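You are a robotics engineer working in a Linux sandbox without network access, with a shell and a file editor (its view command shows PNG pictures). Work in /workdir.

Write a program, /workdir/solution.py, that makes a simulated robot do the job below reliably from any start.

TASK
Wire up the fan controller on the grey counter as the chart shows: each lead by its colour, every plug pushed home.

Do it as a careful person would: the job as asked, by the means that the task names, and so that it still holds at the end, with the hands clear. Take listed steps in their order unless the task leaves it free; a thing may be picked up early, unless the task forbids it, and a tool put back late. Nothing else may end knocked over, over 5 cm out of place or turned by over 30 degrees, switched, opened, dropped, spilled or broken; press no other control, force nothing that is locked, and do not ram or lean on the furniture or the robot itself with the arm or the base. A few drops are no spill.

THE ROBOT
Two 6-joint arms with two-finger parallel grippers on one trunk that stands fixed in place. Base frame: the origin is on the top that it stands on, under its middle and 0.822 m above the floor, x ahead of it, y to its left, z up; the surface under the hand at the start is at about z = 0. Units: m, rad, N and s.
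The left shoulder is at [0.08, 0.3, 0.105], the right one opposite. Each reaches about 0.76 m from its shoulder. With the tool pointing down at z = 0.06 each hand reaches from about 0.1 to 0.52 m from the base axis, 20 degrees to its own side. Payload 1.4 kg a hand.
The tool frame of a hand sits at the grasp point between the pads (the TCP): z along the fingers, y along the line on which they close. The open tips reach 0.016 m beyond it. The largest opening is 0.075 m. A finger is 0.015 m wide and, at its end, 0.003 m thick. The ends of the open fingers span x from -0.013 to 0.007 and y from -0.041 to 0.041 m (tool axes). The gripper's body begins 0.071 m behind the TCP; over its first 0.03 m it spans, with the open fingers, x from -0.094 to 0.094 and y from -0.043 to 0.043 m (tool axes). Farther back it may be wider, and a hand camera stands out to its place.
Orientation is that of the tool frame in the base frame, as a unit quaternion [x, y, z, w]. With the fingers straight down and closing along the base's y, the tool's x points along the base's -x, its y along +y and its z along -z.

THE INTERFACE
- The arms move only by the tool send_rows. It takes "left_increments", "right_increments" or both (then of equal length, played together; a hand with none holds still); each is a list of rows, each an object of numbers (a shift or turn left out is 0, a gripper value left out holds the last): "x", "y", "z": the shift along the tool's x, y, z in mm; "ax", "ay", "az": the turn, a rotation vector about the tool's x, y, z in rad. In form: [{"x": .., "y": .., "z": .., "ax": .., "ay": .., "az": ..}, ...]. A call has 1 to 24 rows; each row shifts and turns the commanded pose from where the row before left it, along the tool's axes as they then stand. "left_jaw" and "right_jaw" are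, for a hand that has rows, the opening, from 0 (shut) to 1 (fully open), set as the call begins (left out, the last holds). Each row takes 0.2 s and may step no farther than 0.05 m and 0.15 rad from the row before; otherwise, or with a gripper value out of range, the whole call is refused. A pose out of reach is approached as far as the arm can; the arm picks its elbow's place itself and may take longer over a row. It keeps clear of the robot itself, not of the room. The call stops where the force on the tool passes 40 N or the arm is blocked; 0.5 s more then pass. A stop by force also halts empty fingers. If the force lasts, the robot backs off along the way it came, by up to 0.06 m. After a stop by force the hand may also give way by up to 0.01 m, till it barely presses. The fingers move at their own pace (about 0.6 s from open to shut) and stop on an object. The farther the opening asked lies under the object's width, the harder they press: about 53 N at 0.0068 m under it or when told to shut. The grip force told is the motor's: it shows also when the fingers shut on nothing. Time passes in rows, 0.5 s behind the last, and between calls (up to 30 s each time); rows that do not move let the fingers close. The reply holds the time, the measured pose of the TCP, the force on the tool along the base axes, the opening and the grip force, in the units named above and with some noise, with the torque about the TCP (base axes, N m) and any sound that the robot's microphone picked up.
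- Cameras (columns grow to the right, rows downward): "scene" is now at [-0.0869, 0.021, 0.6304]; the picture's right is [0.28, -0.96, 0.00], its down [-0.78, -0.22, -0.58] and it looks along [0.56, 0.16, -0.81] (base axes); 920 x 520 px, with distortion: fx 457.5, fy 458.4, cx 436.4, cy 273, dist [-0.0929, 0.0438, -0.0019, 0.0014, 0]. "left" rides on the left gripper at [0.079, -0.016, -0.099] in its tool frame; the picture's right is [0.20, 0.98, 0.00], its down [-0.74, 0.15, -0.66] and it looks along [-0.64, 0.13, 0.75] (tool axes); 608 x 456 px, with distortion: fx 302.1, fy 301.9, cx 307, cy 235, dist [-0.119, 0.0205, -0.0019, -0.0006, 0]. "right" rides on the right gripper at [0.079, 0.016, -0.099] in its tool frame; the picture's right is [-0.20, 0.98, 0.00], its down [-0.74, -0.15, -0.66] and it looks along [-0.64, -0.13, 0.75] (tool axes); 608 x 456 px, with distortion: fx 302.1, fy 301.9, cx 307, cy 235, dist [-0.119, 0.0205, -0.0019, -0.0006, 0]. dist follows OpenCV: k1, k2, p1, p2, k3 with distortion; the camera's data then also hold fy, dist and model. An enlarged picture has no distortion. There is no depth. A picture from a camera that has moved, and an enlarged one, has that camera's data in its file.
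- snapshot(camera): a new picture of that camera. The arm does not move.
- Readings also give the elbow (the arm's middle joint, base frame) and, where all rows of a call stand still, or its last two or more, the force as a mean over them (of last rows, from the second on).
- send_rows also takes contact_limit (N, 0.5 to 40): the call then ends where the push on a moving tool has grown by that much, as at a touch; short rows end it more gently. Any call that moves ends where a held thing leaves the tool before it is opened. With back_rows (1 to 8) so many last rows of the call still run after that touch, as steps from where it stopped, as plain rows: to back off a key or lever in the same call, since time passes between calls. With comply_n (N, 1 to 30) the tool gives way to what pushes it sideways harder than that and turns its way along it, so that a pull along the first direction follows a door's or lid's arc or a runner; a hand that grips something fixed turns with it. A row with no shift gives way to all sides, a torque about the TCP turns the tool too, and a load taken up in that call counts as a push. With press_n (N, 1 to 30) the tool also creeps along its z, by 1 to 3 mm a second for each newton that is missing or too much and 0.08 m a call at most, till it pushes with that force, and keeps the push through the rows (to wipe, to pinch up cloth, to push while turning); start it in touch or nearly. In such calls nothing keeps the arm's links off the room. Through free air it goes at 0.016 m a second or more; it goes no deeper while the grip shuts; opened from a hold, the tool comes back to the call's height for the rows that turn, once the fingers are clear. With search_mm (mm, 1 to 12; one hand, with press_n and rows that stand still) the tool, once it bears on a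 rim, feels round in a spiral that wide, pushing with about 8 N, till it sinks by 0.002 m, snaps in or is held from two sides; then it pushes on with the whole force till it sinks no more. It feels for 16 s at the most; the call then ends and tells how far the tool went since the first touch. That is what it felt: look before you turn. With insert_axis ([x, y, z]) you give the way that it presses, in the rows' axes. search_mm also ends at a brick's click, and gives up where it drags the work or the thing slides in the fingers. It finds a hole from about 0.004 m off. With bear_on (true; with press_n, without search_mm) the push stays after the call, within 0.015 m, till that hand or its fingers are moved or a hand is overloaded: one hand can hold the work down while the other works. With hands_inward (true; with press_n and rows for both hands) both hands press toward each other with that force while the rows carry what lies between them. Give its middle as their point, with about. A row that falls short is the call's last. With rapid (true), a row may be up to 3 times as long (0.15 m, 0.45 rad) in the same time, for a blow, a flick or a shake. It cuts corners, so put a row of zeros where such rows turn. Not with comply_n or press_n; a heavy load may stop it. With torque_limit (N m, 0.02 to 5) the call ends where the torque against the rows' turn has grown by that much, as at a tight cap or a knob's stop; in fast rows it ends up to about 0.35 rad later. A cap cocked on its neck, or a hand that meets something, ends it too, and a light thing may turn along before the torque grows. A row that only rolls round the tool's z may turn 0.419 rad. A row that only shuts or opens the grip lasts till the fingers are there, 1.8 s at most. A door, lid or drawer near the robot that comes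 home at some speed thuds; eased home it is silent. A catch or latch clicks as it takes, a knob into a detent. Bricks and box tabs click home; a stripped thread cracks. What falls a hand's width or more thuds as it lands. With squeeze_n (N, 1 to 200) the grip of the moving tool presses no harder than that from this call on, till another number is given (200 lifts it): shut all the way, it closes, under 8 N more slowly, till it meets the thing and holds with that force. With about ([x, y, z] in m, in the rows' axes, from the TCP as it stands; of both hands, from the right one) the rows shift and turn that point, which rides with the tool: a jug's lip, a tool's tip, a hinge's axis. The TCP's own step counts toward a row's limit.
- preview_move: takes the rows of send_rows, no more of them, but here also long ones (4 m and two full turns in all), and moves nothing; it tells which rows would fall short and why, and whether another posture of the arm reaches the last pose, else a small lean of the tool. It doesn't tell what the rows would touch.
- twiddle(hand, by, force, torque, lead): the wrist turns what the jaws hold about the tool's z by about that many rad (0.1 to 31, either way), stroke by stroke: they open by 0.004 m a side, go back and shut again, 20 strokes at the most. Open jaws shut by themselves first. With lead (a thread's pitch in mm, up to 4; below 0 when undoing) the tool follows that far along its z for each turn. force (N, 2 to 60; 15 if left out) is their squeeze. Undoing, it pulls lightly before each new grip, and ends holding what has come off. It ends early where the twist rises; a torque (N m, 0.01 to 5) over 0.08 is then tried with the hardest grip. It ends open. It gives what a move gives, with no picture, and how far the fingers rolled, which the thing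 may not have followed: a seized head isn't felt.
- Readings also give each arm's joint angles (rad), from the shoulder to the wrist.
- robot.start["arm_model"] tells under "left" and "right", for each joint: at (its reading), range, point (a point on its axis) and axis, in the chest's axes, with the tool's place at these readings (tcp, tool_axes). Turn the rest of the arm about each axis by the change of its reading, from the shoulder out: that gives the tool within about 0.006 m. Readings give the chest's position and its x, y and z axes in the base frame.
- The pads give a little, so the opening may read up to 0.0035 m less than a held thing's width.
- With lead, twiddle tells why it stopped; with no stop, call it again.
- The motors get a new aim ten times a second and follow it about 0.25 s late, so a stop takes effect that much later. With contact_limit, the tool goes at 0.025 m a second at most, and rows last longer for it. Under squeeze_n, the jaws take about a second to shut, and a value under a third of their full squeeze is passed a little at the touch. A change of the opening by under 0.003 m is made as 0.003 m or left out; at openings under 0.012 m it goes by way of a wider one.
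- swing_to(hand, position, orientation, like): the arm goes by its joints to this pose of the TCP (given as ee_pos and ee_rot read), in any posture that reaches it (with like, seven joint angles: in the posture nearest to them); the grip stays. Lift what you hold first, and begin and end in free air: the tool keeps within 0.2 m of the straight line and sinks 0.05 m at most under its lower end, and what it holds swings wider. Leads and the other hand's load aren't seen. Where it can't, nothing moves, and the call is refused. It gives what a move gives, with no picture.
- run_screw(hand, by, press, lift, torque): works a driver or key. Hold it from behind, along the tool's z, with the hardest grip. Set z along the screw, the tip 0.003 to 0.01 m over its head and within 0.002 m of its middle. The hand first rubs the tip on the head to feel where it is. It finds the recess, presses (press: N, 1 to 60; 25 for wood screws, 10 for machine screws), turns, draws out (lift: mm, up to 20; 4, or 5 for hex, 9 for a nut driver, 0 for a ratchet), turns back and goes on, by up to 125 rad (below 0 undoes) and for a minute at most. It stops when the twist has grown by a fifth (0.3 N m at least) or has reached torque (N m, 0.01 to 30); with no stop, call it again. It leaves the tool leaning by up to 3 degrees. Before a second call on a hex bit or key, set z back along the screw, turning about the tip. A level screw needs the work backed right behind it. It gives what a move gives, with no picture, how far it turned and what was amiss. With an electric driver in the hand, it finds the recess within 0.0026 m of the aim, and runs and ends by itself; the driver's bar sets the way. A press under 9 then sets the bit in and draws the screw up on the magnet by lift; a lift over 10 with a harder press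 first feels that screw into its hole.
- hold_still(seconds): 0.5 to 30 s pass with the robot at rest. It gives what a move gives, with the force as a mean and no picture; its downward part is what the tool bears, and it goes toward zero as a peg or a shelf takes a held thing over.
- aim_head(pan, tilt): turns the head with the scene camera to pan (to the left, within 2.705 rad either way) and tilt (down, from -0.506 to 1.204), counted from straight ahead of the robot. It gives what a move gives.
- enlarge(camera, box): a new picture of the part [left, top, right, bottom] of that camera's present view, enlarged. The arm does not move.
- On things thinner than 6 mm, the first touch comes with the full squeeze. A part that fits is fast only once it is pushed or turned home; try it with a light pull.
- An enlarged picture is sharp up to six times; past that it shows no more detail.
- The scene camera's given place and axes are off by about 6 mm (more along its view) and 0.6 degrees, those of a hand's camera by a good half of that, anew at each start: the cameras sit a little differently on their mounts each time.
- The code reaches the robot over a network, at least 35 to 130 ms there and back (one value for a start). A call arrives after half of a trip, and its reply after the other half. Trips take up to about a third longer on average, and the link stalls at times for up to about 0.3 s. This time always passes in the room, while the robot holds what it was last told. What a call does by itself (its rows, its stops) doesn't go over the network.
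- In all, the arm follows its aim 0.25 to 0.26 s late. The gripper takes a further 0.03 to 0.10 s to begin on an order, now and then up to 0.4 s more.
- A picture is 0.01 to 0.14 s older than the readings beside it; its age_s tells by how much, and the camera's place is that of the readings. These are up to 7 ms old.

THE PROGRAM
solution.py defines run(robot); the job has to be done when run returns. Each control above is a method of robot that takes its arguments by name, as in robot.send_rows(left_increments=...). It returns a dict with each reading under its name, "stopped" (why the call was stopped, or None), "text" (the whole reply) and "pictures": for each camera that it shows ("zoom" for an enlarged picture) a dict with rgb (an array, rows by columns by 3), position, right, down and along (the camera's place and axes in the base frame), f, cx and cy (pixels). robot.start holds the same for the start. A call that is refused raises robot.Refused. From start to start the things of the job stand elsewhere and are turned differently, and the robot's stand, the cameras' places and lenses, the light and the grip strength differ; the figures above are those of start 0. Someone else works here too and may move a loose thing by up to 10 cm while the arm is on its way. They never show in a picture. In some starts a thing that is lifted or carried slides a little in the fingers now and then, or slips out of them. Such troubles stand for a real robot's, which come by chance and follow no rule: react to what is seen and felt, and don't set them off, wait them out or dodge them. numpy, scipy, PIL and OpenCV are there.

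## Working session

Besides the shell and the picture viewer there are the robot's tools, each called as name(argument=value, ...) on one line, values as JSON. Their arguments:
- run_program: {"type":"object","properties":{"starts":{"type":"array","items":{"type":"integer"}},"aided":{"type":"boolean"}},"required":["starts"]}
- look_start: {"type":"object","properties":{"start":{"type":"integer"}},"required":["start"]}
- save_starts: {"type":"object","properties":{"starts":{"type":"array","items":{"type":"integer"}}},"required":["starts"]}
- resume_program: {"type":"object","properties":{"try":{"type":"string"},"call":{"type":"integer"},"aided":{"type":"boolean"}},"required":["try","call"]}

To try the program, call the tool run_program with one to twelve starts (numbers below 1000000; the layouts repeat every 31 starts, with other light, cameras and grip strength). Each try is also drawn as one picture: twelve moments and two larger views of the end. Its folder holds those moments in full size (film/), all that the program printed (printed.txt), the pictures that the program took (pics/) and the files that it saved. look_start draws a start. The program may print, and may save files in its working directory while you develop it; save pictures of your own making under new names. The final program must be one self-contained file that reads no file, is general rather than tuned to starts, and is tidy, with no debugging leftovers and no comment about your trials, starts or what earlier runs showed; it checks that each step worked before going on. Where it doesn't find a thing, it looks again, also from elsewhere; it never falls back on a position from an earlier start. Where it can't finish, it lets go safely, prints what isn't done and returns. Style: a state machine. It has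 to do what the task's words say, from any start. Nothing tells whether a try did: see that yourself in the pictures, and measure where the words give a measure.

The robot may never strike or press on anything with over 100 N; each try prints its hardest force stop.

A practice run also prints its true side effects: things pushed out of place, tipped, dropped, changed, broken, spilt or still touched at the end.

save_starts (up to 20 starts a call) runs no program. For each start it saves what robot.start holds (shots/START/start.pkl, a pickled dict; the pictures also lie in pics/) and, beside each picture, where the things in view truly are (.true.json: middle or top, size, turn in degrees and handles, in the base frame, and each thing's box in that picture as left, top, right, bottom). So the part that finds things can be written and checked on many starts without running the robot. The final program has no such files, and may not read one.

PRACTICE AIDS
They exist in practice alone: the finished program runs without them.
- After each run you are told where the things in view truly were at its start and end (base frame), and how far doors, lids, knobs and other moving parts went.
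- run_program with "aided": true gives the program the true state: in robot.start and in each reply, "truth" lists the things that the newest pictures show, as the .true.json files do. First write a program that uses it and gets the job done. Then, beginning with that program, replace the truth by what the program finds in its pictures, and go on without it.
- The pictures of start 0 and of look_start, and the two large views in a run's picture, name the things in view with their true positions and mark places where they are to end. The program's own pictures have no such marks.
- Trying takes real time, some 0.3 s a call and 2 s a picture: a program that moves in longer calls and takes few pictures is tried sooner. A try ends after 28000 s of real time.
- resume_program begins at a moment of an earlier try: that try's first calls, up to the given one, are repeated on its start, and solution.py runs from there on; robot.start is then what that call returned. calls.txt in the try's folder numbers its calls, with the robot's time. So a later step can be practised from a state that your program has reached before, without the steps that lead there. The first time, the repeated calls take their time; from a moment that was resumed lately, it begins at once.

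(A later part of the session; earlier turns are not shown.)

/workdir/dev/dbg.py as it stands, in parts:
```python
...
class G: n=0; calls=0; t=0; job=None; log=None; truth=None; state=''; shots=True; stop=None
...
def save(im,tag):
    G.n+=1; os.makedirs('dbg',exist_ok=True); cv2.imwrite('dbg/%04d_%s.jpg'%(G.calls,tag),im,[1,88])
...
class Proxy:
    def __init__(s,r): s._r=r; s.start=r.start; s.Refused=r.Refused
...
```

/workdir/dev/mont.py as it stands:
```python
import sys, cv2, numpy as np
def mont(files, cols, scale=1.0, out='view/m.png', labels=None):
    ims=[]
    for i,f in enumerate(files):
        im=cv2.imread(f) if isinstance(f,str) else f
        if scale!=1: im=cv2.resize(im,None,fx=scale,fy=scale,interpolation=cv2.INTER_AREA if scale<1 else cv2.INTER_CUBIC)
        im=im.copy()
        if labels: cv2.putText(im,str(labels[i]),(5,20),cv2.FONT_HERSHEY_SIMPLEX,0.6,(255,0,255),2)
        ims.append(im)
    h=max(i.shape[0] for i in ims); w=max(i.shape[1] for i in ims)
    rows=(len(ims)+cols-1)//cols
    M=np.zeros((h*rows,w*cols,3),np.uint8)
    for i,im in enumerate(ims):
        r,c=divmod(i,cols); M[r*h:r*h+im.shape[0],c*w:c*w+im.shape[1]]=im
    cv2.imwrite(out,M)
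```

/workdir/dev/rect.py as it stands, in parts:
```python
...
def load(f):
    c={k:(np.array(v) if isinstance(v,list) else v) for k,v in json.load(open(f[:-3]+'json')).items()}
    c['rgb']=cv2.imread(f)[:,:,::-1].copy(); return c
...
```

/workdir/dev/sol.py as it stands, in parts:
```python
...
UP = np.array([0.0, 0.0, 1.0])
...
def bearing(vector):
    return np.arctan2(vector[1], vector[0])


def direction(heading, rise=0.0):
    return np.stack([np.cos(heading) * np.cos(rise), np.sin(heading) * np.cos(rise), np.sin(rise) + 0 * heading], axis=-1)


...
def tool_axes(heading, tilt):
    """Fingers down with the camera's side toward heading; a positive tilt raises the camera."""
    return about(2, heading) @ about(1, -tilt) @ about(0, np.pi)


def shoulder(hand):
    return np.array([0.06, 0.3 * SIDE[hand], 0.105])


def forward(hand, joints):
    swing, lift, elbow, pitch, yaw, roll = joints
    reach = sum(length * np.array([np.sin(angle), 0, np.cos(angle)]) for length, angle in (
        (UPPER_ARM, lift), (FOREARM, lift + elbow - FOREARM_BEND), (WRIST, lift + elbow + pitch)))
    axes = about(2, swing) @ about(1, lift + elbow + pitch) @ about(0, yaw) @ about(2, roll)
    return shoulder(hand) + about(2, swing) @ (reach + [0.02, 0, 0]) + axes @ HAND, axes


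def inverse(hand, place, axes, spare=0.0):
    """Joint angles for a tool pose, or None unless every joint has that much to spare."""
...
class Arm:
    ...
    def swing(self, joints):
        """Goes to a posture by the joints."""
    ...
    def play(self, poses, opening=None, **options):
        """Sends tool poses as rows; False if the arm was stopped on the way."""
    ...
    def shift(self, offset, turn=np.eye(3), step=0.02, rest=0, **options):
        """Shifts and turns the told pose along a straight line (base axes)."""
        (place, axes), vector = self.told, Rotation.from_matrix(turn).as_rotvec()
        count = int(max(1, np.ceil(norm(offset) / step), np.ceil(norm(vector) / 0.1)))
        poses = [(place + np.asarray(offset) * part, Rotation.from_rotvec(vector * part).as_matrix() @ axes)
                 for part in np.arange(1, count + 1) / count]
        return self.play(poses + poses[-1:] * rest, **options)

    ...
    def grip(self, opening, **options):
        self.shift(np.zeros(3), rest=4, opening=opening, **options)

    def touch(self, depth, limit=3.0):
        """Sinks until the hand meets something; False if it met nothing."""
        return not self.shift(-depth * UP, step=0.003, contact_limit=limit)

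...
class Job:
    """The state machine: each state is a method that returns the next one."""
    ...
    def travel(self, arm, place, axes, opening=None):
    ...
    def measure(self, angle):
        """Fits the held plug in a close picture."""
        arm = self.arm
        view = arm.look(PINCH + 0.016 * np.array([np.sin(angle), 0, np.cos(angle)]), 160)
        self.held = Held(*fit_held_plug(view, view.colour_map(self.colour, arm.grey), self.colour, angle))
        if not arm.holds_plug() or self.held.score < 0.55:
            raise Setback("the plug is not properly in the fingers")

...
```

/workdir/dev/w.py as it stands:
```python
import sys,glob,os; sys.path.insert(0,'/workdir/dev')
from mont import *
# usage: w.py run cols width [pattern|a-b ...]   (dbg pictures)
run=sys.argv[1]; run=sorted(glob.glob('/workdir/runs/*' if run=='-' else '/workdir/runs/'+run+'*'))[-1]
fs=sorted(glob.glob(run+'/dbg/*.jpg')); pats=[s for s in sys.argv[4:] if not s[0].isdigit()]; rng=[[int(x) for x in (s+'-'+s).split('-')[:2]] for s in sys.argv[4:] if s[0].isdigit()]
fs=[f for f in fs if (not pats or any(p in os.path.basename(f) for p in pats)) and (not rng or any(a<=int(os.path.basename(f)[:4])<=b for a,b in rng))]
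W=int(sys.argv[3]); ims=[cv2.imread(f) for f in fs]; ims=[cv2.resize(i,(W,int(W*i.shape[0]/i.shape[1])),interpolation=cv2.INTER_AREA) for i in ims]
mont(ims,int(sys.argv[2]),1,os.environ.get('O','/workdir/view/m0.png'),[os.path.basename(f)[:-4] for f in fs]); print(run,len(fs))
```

```bash
cd /workdir; cut -c1-190 runs/017_start0/log.txt | head -150; python dev/w.py - 5 380 0-110
```

```text
   0     0 == prepare None None 
   1     3      . send_ l 11 {'left_jaw': 1.0} p [297.  281.4 129.6] F [ 1.7 -0.4  0.5] w 75.0 
   3     4      . send_ l 2 {'left_jaw': 1.0} p [269.9 262.7 129.8] F [0.7 0.2 0.6] w 75.0 
   4     4   camera [  86.8  -17.3 -102.4] 0.75
   5     5      . swing l 0  p [236.8 258.9 216.6] F [-1.3 -0.1 -0.1] w 75.0 
   6     7      . swing l 0  p [195.  337.6 603.2] F [0.1 1.6 0.3] w 75.0 
   7    10      . send_ r 11 {'right_jaw': 1.0} p [ 297.4 -280.9  129.9] F [0.6 0.2 1.4] w 75.0 
   9    10      . send_ r 2 {'right_jaw': 1.0} p [ 269.2 -261.6  129.1] F [-0.6 -0.9  0.9] w 75.0 
  10    10   camera [ 75.3  13.3 -97.2] 0.76
  11    12      . swing r 0  p [ 236.7 -258.2  215.1] F [-0.3  1.   0.4] w 75.0 
  12    14      . swing r 0  p [ 195.6 -261.   602.4] F [-0.7 -0.9 -1.4] w 75.0 
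  18    15   panel [340.5 140. ] 0.4 0.8
  18    15 == survey None None 
  22    15   plugs blue [(0.98, [231.0, 345.0, 6.0], -84, -9), (0.94, [186.0, 343.0, 7.0], -87, 0), (0.6, [188.0, 552.0, 4.0], 78, -4)]
  22    15 == pick blue controller FAN left tilt 33 flip 0 stand 
  23    18      . swing l 0  p [229.2 365.2 145.9] F [0.5 1.  0.6] w 75.0 
  24    20      . send_ l 8 {'left_jaw': 0.32} p [226.7 357.9  64.7] F [-1.3 -1.8  0.4] w 24.2 
  25    20   plugs blue [(0.99, [236.0, 338.0, 18.0], -84, 0), (0.91, [192.0, 335.0, 7.0], -91, -29)]
  26    21      . send_ l 1  p [233.1 352.2  65.3] F [ 0.1  0.6 -0.3] w 24.2 
  27    22      . send_ l 2  p [234.1 350.8  49.5] F [0.4 0.1 0.6] w 24.2 
  28    22   plugs blue [(1.0, [235.0, 338.0, 18.0], -87, -1), (0.95, [192.0, 334.0, 13.0], -100, -36)]
  29    23      . send_ l 1  p [239.5 353.   48.1] F [-0.2 -0.4 -0.2] w 24.2 
  30    24      . send_ l 2  p [233.8 348.8  37.3] F [ 0.1  0.2 -0.1] w 24.2 
  31    26      . send_ l 8 {'contact_limit': 3.0} p [233.5 349.   20.6] F [-0.6  0.8  0. ] w 24.2 ['stopped in row 8 (left hand): the force on the tool changed by as much as was asked; the 
  32    27      . send_ l 1  p [234.3 349.9  20.9] F [-0.5  0.3 -0.5] w 24.2 
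  33    29      . send_ l 5 {'squeeze_n': 200, 'left_jaw': 0.0} p [234.4 349.7  20.9] F [-0.5  0.7  1.5] w 10.7 
  34    30      . send_ l 5  p [235.8 350.1  69.4] F [-0.1 -0.3 -0.5] w 10.7 
  35    30   held 1.06 [18.  -3.4  0.1] [56.7 -0.6 -9.5]
  36    30 == stand blue controller FAN left
  37    36      . send_ l 24  p [282.2 102.8 144.7] F [ 1.2 -0.1  0.9] w 10.7 
  38    39      . send_ l 11  p [214.7  13.3  54.4] F [-0.9  0.2  0.3] w 10.7 
  39    41      . send_ l 17 {'contact_limit': 2.5} p [214.5  11.9  41.6] F [ 0.3 -0.1 -0.4] w 10.7 ['stopped in row 7 (left hand): the force on the tool changed by as much as was asked; the
  40    43      . send_ l 5 {'squeeze_n': 2, 'left_jaw': 0.0} p [214.3  12.1  41.5] F [-0.3  0.7 -1. ] w 11.6 
  41    44      . send_ l 6  p [202.3  34.2  39.3] F [ 1.9 -2.2  1.8] w 11.6 
  42    46      . send_ l 5 {'squeeze_n': 200, 'left_jaw': 0.0} p [201.8  34.4  39. ] F [ 1.4 -0.4  3.1] w 10.7 
  43    48      . send_ l 5  p [198.1  41.1  75.4] F [ 0.1  0.6 -1.4] w 10.7 
  44    48   held 1.06 [18.  -3.  -0.1] [ 44.    0.  -10.2]
  45    49      . send_ l 4  p [195.4  33.7  62.3] F [ 0.1  0.6 -1. ] w 10.7 
  46    51      . send_ l 17 {'contact_limit': 2.5} p [194.   35.9  41.8] F [ 0.8  1.1 -0.5] w 10.7 ['stopped in row 8 (left hand): the force on the tool changed by as much as was asked; the
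  47    53      . send_ l 5 {'squeeze_n': 2, 'left_jaw': 0.0} p [193.9  36.2  42.1] F [-0.5  0.8 -0.2] w 11.6 
  48    55      . send_ l 6  p [189.7  44.1  39.3] F [ 0.6 -2.4  1.6] w 11.6 
  49    56      . send_ l 5 {'squeeze_n': 200, 'left_jaw': 0.0} p [189.   44.2  38.9] F [ 0.5 -0.1  3.4] w 10.7 
  50    58      . send_ l 5  p [184.3  53.6  74.3] F [ 0.6 -0.2 -0.4] w 10.7 
  51    58   held 1.03 [16.4 -3.6  0.1] [ 54.9  -0.  -11.5]
  52    60      . send_ l 8  p [217.5  12.7  57.2] F [0.4 0.3 0.4] w 10.7 
  53    62      . send_ l 17 {'contact_limit': 2.5} p [217.9  11.7  40. ] F [ 0.1  0.  -1.3] w 10.7 ['stopped in row 8 (left hand): the force on the tool changed by as much as was asked; the
  54    64      . send_ l 5 {'squeeze_n': 2, 'left_jaw': 0.0} p [218.   11.9  39.9] F [ 0.5 -1.4 -0.7] w 11.5 
  55    66      . send_ l 6  p [206.2  33.   38. ] F [ 0.7 -1.8  1. ] w 11.6 
  56    67      . send_ l 5 {'squeeze_n': 200, 'left_jaw': 0.0} p [206.   33.5  37.8] F [ 0.6 -1.3  3.3] w 10.6 
  57    69      . send_ l 5  p [202.4  39.2  73.6] F [ 0.  -0.1 -1.2] w 10.6 
  58    69   held 1.02 [16.4 -3.7 -0.1] [ 45.9  -0.  -13.7]
  58    69 !! Setback the plug does not turn in the fingers
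  59    69 == recover blue controller FAN left
  60    71      . send_ l 5 {'squeeze_n': 200, 'left_jaw': 0.32} p [201.8  40.4  73.7] F [ 0.1  0.6 -0.3] w 23.6 
  61    72      . send_ l 4  p [202.3  37.9 114.4] F [ 0.3  0.4 -0.7] w 23.6 
  61    72 == survey blue controller FAN left
  62    74      . swing l 0  p [183.2  71.6 245.8] F [0.5 0.3 0.5] w 23.6 
  63    75      . swing l 0  p [195.5 342.  599.7] F [-1.5  0.3 -0.7] w 23.6 
  67    75   plugs blue [(1.0, [185.0, 280.0, 7.0], 121, 0), (0.94, [215.0, 7.0, 6.0], 174, -6), (0.64, [340.0, 173.0, 44.0], 0, 0)]
  67    75 == pick blue controller FAN left tilt 33 flip 0 stand 
  68    78      . swing l 0  p [199.6 255.6 129.9] F [ 0.1 -0.5 -0.3] w 23.6 
  69    80      . send_ l 7 {'left_jaw': 0.32} p [191.9 268.5  65.4] F [-0.1  0.3 -0.5] w 23.6 
  70    80   plugs blue [(0.79, [170.0, 275.0, 16.0], 118, -75)]
  71    80      . send_ l 1  p [179.1 263.8  65.3] F [ 0.5 -0.1  0. ] w 23.6 
  72    82      . send_ l 2  p [172.7 265.9  50.2] F [-0.3  1.4  1.1] w 23.6 
  73    82   plugs blue [(1.0, [172.0, 270.0, 10.0], 124, 0)]
  74    82      . send_ l 2  p [180.5 259.2  47.3] F [-0.6  0.   0.3] w 23.6 
  75    84      . send_ l 3  p [178.8 258.3  28.5] F [-0.3 -0.2 -0.6] w 23.6 
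  76    86      . send_ l 8 {'contact_limit': 3.0} p [178.9 258.   16.5] F [ 0.6 -1.7  0.4] w 23.6 ['stopped in row 7 (left hand): the force on the tool changed by as much as was asked; the 
  77    87      . send_ l 1  p [178.9 257.6  16.5] F [-0.4 -0.9  0.8] w 23.6 
  78    88      . send_ l 5 {'squeeze_n': 200, 'left_jaw': 0.0} p [179.3 257.4  16.5] F [-0.2 -1.   0.3] w 9.8 
  79    90      . send_ l 5  p [181.2 256.8  63.8] F [ 0.2 -0.4  0. ] w 9.8 
  80    90   held 1.08 [23.2 -3.9 -0. ] [55.2 -0.4 14.5]
  81    90 == stand blue controller FAN left
  82    96      . send_ l 24  p [295.8 -38.7  68.7] F [-0.9  0.1 -0.8] w 9.8 
  83    98      . send_ l 17 {'contact_limit': 2.5} p [297.1 -41.2  46.8] F [-0.2  1.1 -0.5] w 9.8 ['stopped in row 10 (left hand): the force on the tool changed by as much as was asked; the
  84   100      . send_ l 5 {'squeeze_n': 2, 'left_jaw': 0.0} p [297.  -41.3  46.8] F [-0.2 -0.1 -0.9] w 10.7 
  85   102      . send_ l 6  p [281.6 -18.9  39.7] F [-0.3 -1.5 -0.7] w 11.0 
  86   103      . send_ l 5 {'squeeze_n': 200, 'left_jaw': 0.0} p [281.3 -18.6  39.5] F [ 0.8 -1.8  0.9] w 10.0 
  87   105      . send_ l 5  p [279.8 -14.2  79.6] F [ 0.4 -0.2 -0.7] w 10.0 
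  88   105   held 1.05 [26.  -4.5 -0.1] [17.7 -0.2 14.2]
  89   105 == aim blue controller FAN left
  90   108      . send_ l 10  p [337.1  95.6 121.2] F [-0.8  1.  -0.9] w 10.0 
  91   108      . send_ l 1  p [333.7  98.6 106.8] F [ 0.5  0.8 -0.3] w 10.0 
  92   108   held 0.97 [24.1 -2.3 -0.3] [18.  -0.4 14.8]
  92   108   ring 0.93 at [332.5  75.4  43.9] -guess [ -8.2 -14.6   3.9] -tip [ -3.8 -20.4 -17.9] n [1.5 3.7] plug [ 1.3 -0.3]
  93   110      . send_ l 5  p [330.9  82.   93.5] F [ 1.4 -0.8  0.3] w 10.0 
  94   110   held 1.06 [24.4 -3.5 -0.2] [19.6 -0.5 14.5]
  94   110   ring 0.83 at [331.9  73.7  43.2] -guess [-0.6 -1.7 -0.7] -tip [-1.8 -2.6 -5.2] n [1.2 3.6] plug [2.7 2.4]
  95   111      . send_ l 1  p [327.   81.   90.5] F [ 1.9 -2.1  0.5] w 10.0 
  96   111   held 1.06 [24.4 -3.4 -0.2] [19.  -0.5 14.3]
  96   111   ring 0.77 at [332.1  73.7  43.4] -guess [0.3 0.  0.1] -tip [ 1.2 -0.4 -2.3] n [1.1 3.9] plug [1.1 4. ]
  97   112      . send_ l 1  p [329.4  79.2  91.3] F [-1.1  1.  -0.8] w 10.0 
  98   112   held 1.05 [24.5 -3.6 -0.2] [19.4 -0.5 14.1]
  98   112   ring 0.84 at [332.3  73.7  43.2] -guess [ 0.2 -0.  -0.2] -tip [-1.4  1.7 -3.3] n [1.2 3.9] plug [0.8 4.2]
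  99   113      . send_ l 1  p [330.9  78.5  92.4] F [-1.   0.6 -0.7] w 10.0 
 100   113 == push blue controller FAN left
 101   115      . send_ l 4 {'contact_limit': 5} p [328.2  81.   85.1] F [-0.8  0.9 -2.8] w 10.0 ['stopped in row 4 (left hand): the force on the tool changed by as much as was asked; the co
 102   115   held 1.04 [24.4 -3.3 -0.2] [19.2 -0.2 14.5]
 102   115   ring 0.69 at [332.7  74.3  43. ] -guess [ 0.4  0.6 -0.2] -tip [ 0.7 -0.3  2.8] n [1.1 3.7] plug [1.  3.5]
 103   116      . send_ l 1  p [328.2  81.2  84.8] F [0.1 1.1 3.7] w 10.0 
 104   117      . send_ l 1  p [328.   81.2  83.9] F [-0.8  0.   7.8] w 10.0 
 105   118      . send_ l 1  p [327.9  81.5  82.7] F [-0.7  0.6 10.2] w 10.0 
 106   118      . send_ l 1  p [327.6  81.2  81.5] F [-1.7  1.3 13.8] w 10.0 
 107   119      . send_ l 1  p [327.9  81.5  77.9] F [-1.1  1.8  8.7] w 10.0 ['heard: snap']
 108   120      . send_ l 1  p [327.9  81.7  76.9] F [-2.2  2.7 16.7] w 10.0 
 109   120   held 0.99 [24.8 -3.8 -0.1] [19.6 -0.2 14.6]
 109   120   ring 0.68 at [332.7  75.4  41.1] -guess [-0.   1.1 -1.8] -tip [0.4 0.4 9.5] n [1.4 3.4] plug [1.  3.4]
 109   120 == release blue controller FAN left
 110   121      . send_ l 1  p [327.9  81.3  77.4] F [-2.9  3.1  7.8] w 10.0 
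 111   122      . send_ l 1  p [327.7  81.5  77.7] F [-1.7  1.4  6.4] w 10.0 
 112   123      . send_ l 1  p [327.9  81.8  78. ] F [-1.3  0.   4.2] w 10.0 
 113   123      . send_ l 1  p [327.6  81.4  78.1] F [0.1 0.4 4. ] w 10.0 
 114   124      . send_ l 1  p [327.9  81.4  78.4] F [-0.8  1.1  0.7] w 10.0 
 115   126      . send_ l 5 {'left_jaw': 0.32} p [327.8  81.5  77.6] F [-1.   0.8 -0.7] w 24.0 
 116   130      . send_ l 8 {'contact_limit': 5} p [308.5 101.2 150.6] F [-0.2 -1.6 -0.8] w 24.0 
 117   130 == survey blue controller FAN left
 118   131      . swing l 0  p [260.9 135.9 288.4] F [-0.7  0.4  0.2] w 24.0 
 119   132      . swing l 0  p [192.9 335.5 606.5] F [-0.1  1.   0.1] w 24.0 
 123   132   plugs blue [(0.99, [348.0, 91.0, 46.0], -170, 12), (0.97, [220.0, 10.0, 7.0], 110, -8), (0.53, [236.0, -31.0, 14.0], -7, -68)]
 123   132 == pick blue blower FAN left tilt 0 flip 0 flatten (array([200.,  75.,   6.]), 59)
 124   135      . swing l 0  p [216.6  25.3 260.4] F [-0.7  1.2 -1.5] w 24.0 
 125   137      . send_ l 7 {'left_jaw': 0.32} p [224.5   2.7  69.4] F [-1.6  1.4 -1.1] w 24.0 
 126   137   plugs blue [(1.0, [207.0, -3.0, 16.0], 113, -1)]
 127   138      . send_ l 1  p [212.   -9.2  68.8] F [-0.3  2.4 -0.2] w 24.0 
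 128   139      . send_ l 2  p [204.7  -6.4  51.1] F [0.5 0.5 0.8] w 24.0 
 129   139   plugs blue [(0.99, [203.0, -1.0, 17.0], 116, 2)]
 130   140      . send_ l 1  p [206.8  -8.8  48.5] F [ 0.5 -2.5  0.8] w 24.0 
 131   140      . send_ l 2  p [207.   -9.2  38.2] F [ 0.4 -0.6  0.3] w 24.0 
 132   143      . send_ l 8 {'contact_limit': 3.0} p [206.7  -9.4  21.3] F [-0.7  0.6 -0.3] w 24.0 ['stopped in row 8 (left hand): the force on the tool changed by as much as was asked; the 
 133   144      . send_ l 1  p [207.5 -11.1  22.4] F [0.7 1.  0.9] w 24.0 
 134   146      . send_ l 5 {'squeeze_n': 200, 'left_jaw': 0.0} p [207.4 -10.   22.1] F [ 0.5 -0.8  1.2] w 10.1 
 135   147      . send_ l 5  p [208.3 -11.3  68.7] F [ 0.   0.3 -0.4] w 10.1 
 136   147   held 0.99 [19.2  0.6  0.1] [82.5 -0.3 12.7]
 137   147 == flatten blue blower FAN left
 138   153      . send_ l 24  p [192.2  60.  118.1] F [ 0.5  0.4 -0.2] w 10.0 
 139   154      . send_ l 2  p [191.2  61.5  62.9] F [-1.   1.1 -0.5] w 10.0 
 140   155      . send_ l 1  p [191.1  62.9  44.7] F [-0.9  0.5  0. ] w 10.0 
 141   158      . send_ l 15 {'contact_limit': 2} p [191.6  65.3  19.4] F [-1.1 -0.5  1.8] w 10.0 ['stopped in row 12 (left hand): the force on the tool changed by as much as was asked; the 
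 142   159      . send_ l 5 {'squeeze_n': 2, 'left_jaw': 0.0} p [191.4  65.2  19.5] F [-0.8 -0.2  1.6] w 10.9 
 143   160      . send_ l 9 {'contact_limit': 5} p [191.7  66.2  19.5] F [-1.2 -0.8  4.7] w 10.9 ['stopped in row 4 (left hand): the force on the tool changed by as much as was asked; the co
 144   162      . send_ l 5 {'squeeze_n': 200, 'left_jaw': 0.0} p [192.   65.9  19.7] F [-1.1 -0.6  1.2] w 10.0 
 145   164      . send_ l 5  p [193.4  63.8  65.8] F [ 1.  -0.5 -1.7] w 10.0 
 146   164   held 1.08 [18.7  0.5  0.1] [77.7  0.1 13.4]
 147   164 == stand blue blower FAN left
 148   169      . send_ l 24  p [254.6  24.5 356.3] F [ 0.5 -0.1  1.1] w 10.1 
 149   172      . send_ l 11  p [302.3 -51.6  58.4] F [-1.1  0.7  0.1] w 10.1 
 150   174      . send_ l 17 {'contact_limit': 2.5} p [302.5 -52.8  39.6] F [-0.6  0.4 -0.1] w 10.0 ['stopped in row 8 (left hand): the force on the tool changed by as much as was asked; the
 151   176      . send_ l 5 {'squeeze_n': 2, 'left_jaw': 0.0} p [303.  -53.   39.5] F [-1.2 -0.6  0. ] w 10.9 
 152   178      . send_ l 6  p [277.5 -16.6  38.3] F [ 0.3 -2.   3. ] w 10.9 
/workdir/runs/017_start0 23
```

View /workdir/view/m0.png

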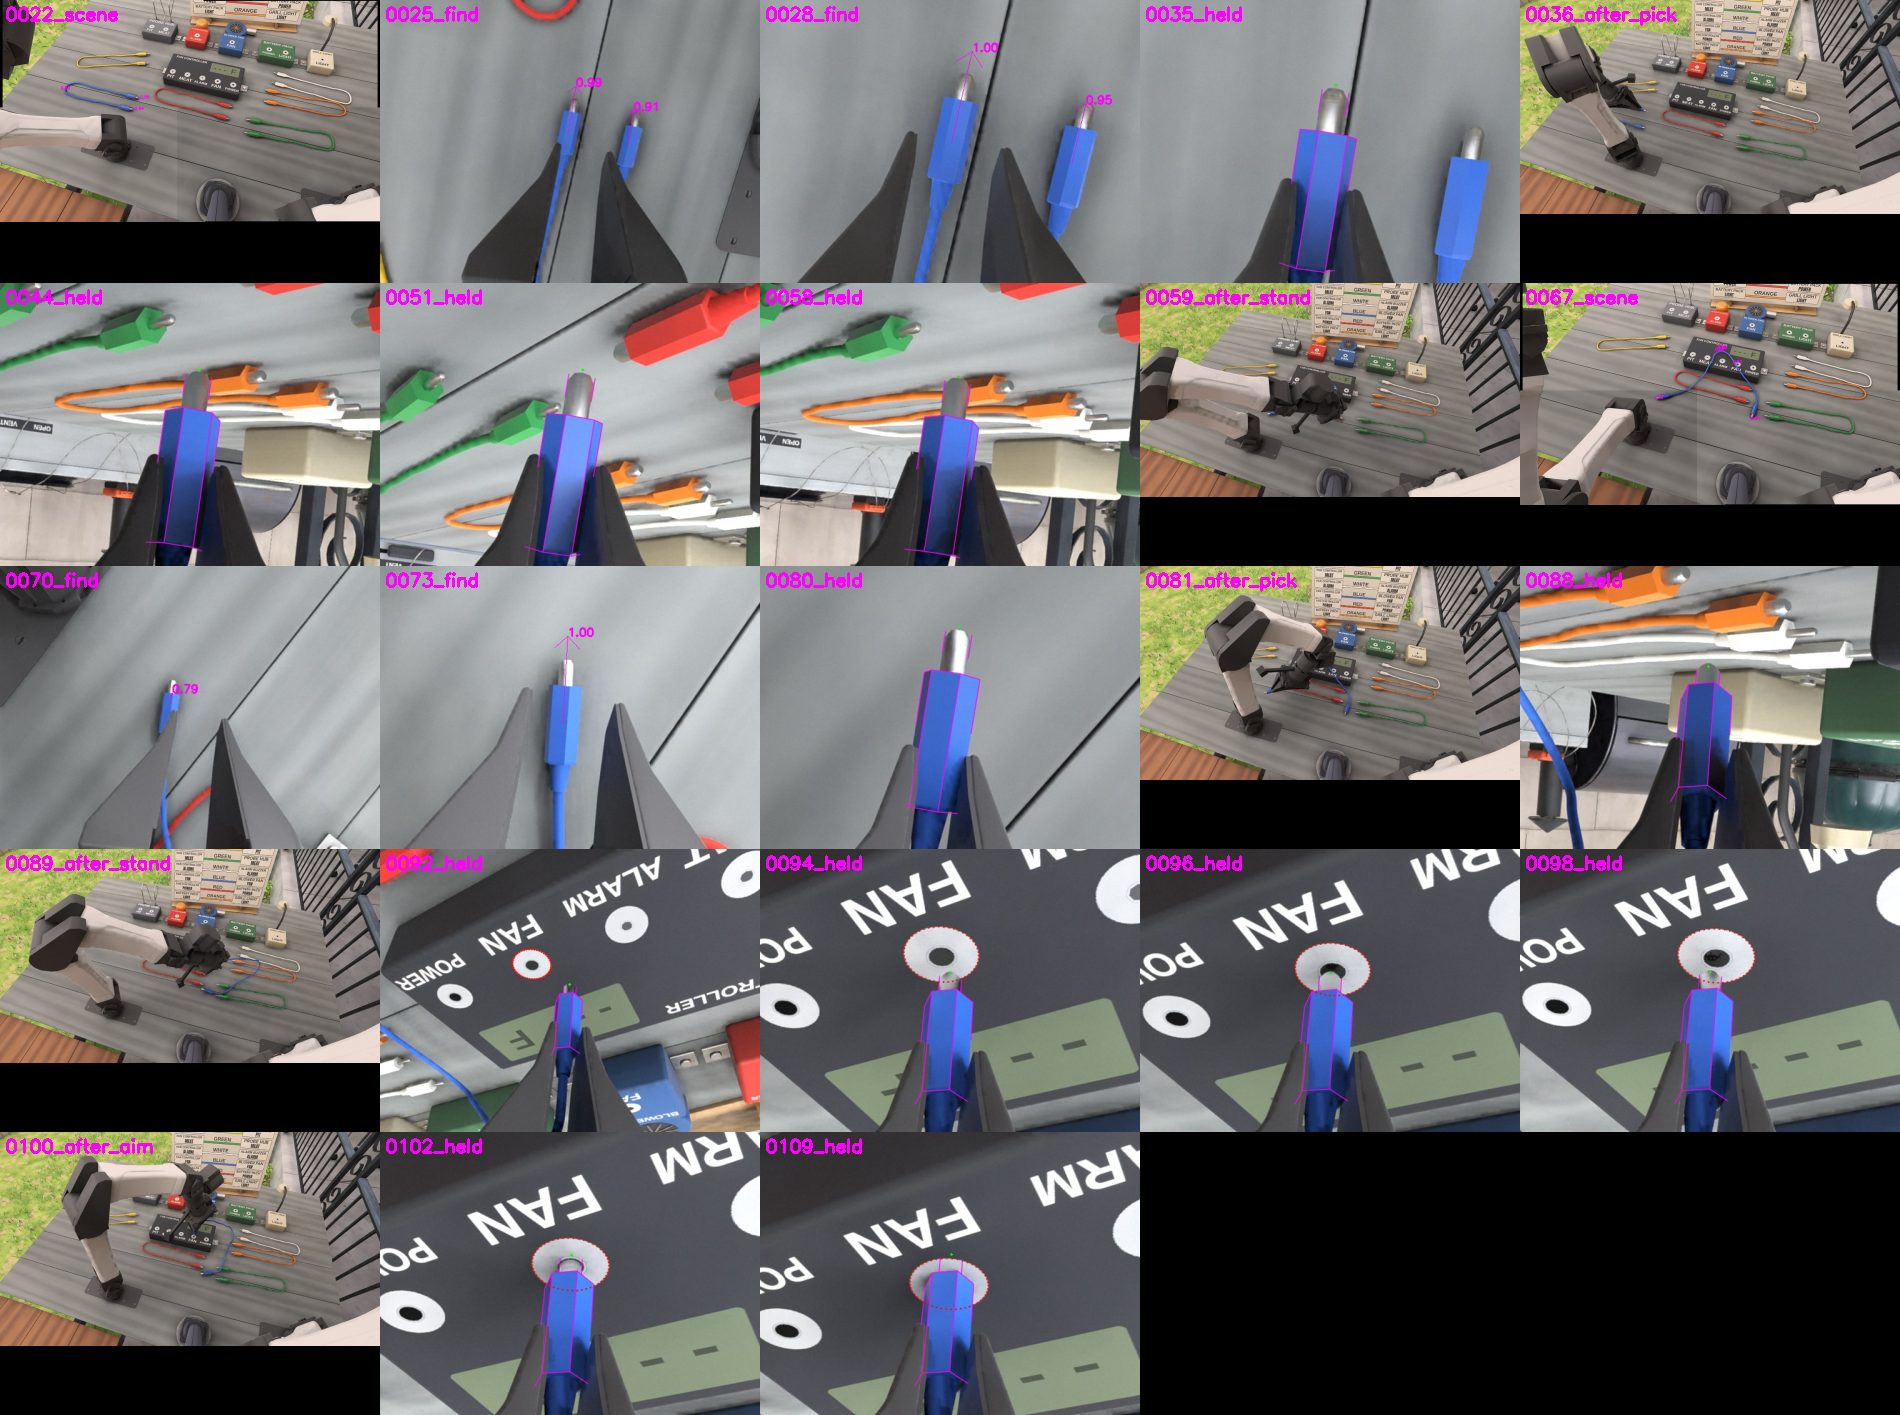

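```bash
cd /workdir; cat >> dev/dbg.py <<'E'
def load_job(robot,resume):
    G.log=open('log.txt','w'); G.shots=(); job=Job.__new__(Job); robot=Proxy(robot); d=pickle.load(open(resume,'rb'))
    robot.start=dict(robot.start); robot.start['pictures']=pickle.load(open('/workdir/shots/0/start.pkl','rb'))['pictures']
    job.__init__(robot); G.job=job
    for h,a in job.arms.items(): vars(a).update({k:d['arms'][h][k] for k in('lens','grey')})
    vars(job.counter).update(d['counter']); vars(job).update(d['job']); job.counter.fixed_colours={k:np.unpackbits(v)[:s[0]*s[1]].reshape(s)>0 for k,(v,s) in d['fixed'].items()}
    return job
E
cat > solution.py <<'E'
import sys; sys.path.insert(0,'/workdir/dev')
from dbg import *
def run(robot):
    j=load_job(robot,'/workdir/runs/017_start0/st/18.pkl'); a=j.arm=j.arms['left']; j.colour='blue'
    a.swing(a.joints); j.measure(1.0)
    spot=np.array([0.215,0.10,0]); spot=np.array([0.19,0.03,0])
    for k in range(1):
        h=bearing(shoulder('left')-spot); d=direction(h); axes=tool_axes(h,-np.radians(55)); tip=j.held.front+0.01*j.held.axis
        j.travel(a,spot+0.025*UP-axes@tip,axes); a.touch(0.05,2.5)
        a.shift(0.015*d-0.015*UP,step=0.005); print(a.force,(a.told[0]-a.place)*1000)
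        a.grip(0,squeeze_n=3); j.measure(0.9); print(np.degrees(j.held.angle),a.force)
        for i in range(4):
            a.shift(0.006*d-0.001*UP,step=0.003); j.measure(j.held.angle-0.1); print(np.degrees(j.held.angle),j.held.pose[:2]*1000,a.force,a.place*1000,np.degrees(np.arccos(-a.axes[2,2])))
        a.grip(0,squeeze_n=200); a.shift(0.05*UP); j.measure(j.held.angle); print(np.degrees(j.held.angle))
    axes=tool_axes(2.5,-0.42); j.travel(a,np.array([0.3,0.08,0.13]),axes)
    D=[]; q0=inverse('left',*a.told); rng=np.random.default_rng(0); dq=np.zeros(6)
    for i in range(40):
        dq=np.clip(dq+rng.normal(0,0.006,6),-0.025,0.025); a.play([forward('left',q0+dq)]); D.append(np.r_[q0+dq,a.joints,a.place,a.told[0]])
    np.save('D.npy',D)
E
```

```text
(no output)
```

resume_program(try="017_start0", call=36)

```text
start 0: the program ran to its end; ended at 88 s after 60 calls; force stops 0; side effects: blue lead b is still touched; picture: runs/018_start0/film.png
truly, at the start (base frame, m): yellow lead middle [0.345, 0.491, 0.002]; yellow plug middle [0.366, 0.359, 0.006], turned -162.0 degrees; yellow plug middle [0.408, 0.373, 0.006], turned 18.0 degrees; green lead middle [0.235, -0.189, 0.002]; green plug middle [0.204, -0.059, 0.006], turned -176.0 degrees; green plug middle [0.248, -0.056, 0.006], turned 4.0 degrees; white lead middle [0.417, -0.247, 0.002]; white plug middle [0.403, -0.115, 0.006], turned 176.0 degrees; white plug middle [0.447, -0.118, 0.006], turned -4.0 degrees; blue lead middle [0.207, 0.465, 0.002]; blue plug middle [0.186, 0.335, 0.006], turned -180.0 degrees; blue plug middle [0.23, 0.336, 0.006], turned -180.0 degrees; red lead middle [0.262, 0.169, 0.002]; red plug middle [0.234, 0.041, 0.006], turned 178.0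 degrees; red plug middle [0.278, 0.039, 0.006], turned 143.0 degrees; orange lead middle [0.355, -0.226, 0.002]
truly, at the end (base frame, m): yellow lead middle [0.345, 0.491, 0.002]; yellow plug middle [0.366, 0.359, 0.006], turned -162.0 degrees; yellow plug middle [0.408, 0.373, 0.006], turned 18.0 degrees; green lead middle [0.235, -0.189, 0.002]; green plug middle [0.204, -0.059, 0.006], turned -176.0 degrees; green plug middle [0.248, -0.056, 0.006], turned 4.0 degrees; white lead middle [0.417, -0.247, 0.002]; white plug middle [0.403, -0.115, 0.006], turned 176.0 degrees; white plug middle [0.447, -0.118, 0.006], turned -4.0 degrees; blue lead middle [0.305, 0.148, 0.056]; blue plug middle [0.191, 0.301, 0.006], turned -139.0 degrees; blue plug middle [0.314, 0.07, 0.065], turned 139.0 degrees; red lead middle [0.262, 0.169, 0.002]; red plug middle [0.234, 0.041, 0.006], turned 178.0 degrees; red plug middle [0.278, 0.039, 0.006], turned 143.0 degrees; orange lead middle [0.355, -0.226, 0.002]
[-0.2 -0.3  4.7] [ -4.7   9.5 -13. ]
56.845783308368425 [-1.  -0.9  1.8]
52.82643781567244 [18.2 -3.3] [ 1.1 -1.8  2.8] [179.2  49.4  39.5] 57.867250699331564
47.09157112584516 [18.3 -3.5] [ 1.1 -2.6  2.5] [176.7  54.   38.9] 58.23757559791797
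43.56507794167584 [18.3 -3.3] [ 1.2 -0.6  3.2] [175.8  56.3  38.3] 58.05239876938622
43.60021258724256 [18.3 -3.5] [-0.2 -2.6  4. ] [175.7  56.3  38.3] 58.05239876938622
43.09047225698655
```

```bash
cd /workdir; python - <<'E'
import numpy as np,glob,cv2
D=np.load(sorted(glob.glob('runs/*/D.npy'))[-1]); np.set_printoptions(precision=1,suppress=True,linewidth=200)
im=np.full((500,1500,3),255,np.uint8)
for k in range(6):
    c,m=D[:,k]*1000,D[:,6+k]*1000; e=c-m; dm=np.diff(m); print(k,'lag when moving +',np.sort(e[1:][dm>1.5]),'\n   -',np.sort(e[1:][dm<-1.5]),'\n   still',e[1:][abs(dm)<1.5].min().round(1),e[1:][abs(dm)<1.5].max().round(1))
E
```

```text
0 lag when moving + [ 9.1 10.1 10.3 10.4 11.  11.9 12.7 12.8 13.5 13.9 14.4 15.  15.4 15.4 16.2] 
   - [ 7.4  9.1  9.3  9.3  9.9 10.  10.3 11.1 11.3 11.4 11.5 12.8 12.8 12.9 14.3] 
   still 9.9 15.7
1 lag when moving + [-62.3 -62.2 -59.6 -58.5 -58.2 -58.2 -57.2 -56.7 -56.2 -55.3 -55.3 -55.2 -54.1 -53.9 -53.8 -52.3] 
   - [-65.3 -61.1 -59.9 -59.7 -59.3 -58.3 -56.2 -53.2] 
   still -65.1 -54.8
2 lag when moving + [-134.3 -132.9 -124.5 -122.9 -121.4 -121.2 -117.3 -116.1 -115.3 -115.  -114.3 -113.4] 
   - [-137.8 -136.6 -136.4 -135.6 -133.9 -130.  -129.2 -128.6 -123.1 -123.  -121.9 -121.2 -121.1 -120.1 -117.4 -115.  -111.1] 
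   still -137.2 -115.5
3 lag when moving + [169.9 185.6 191.5 201.1 201.4 201.9 202.7 207.8 208.5] 
   - [176.1 177.1 180.9 196.5 196.9 201.6 203.5 217.5] 
   still 175.2 214.2
4 lag when moving + [-10.7  -2.7  -1.9   3.6   5.6   7.8   8.6  13.8  19.9  21.4  22.4] 
   - [-10.4  -7.   -6.6  -4.9  -1.6  -1.1  -0.6  -0.    0.6   3.6   8.6  11.2  27.3  30.2] 
   still -12.4 25.4
5 lag when moving + [ 3.5  8.9  9.2 10.9 13.4 13.4 13.9 13.9 14.  15.9] 
   - [-5.8 -0.7  0.8  1.9  2.   3.4  5.8  7.2  8.5  8.9 12.9 15.9] 
   still -3.5 16.8
```

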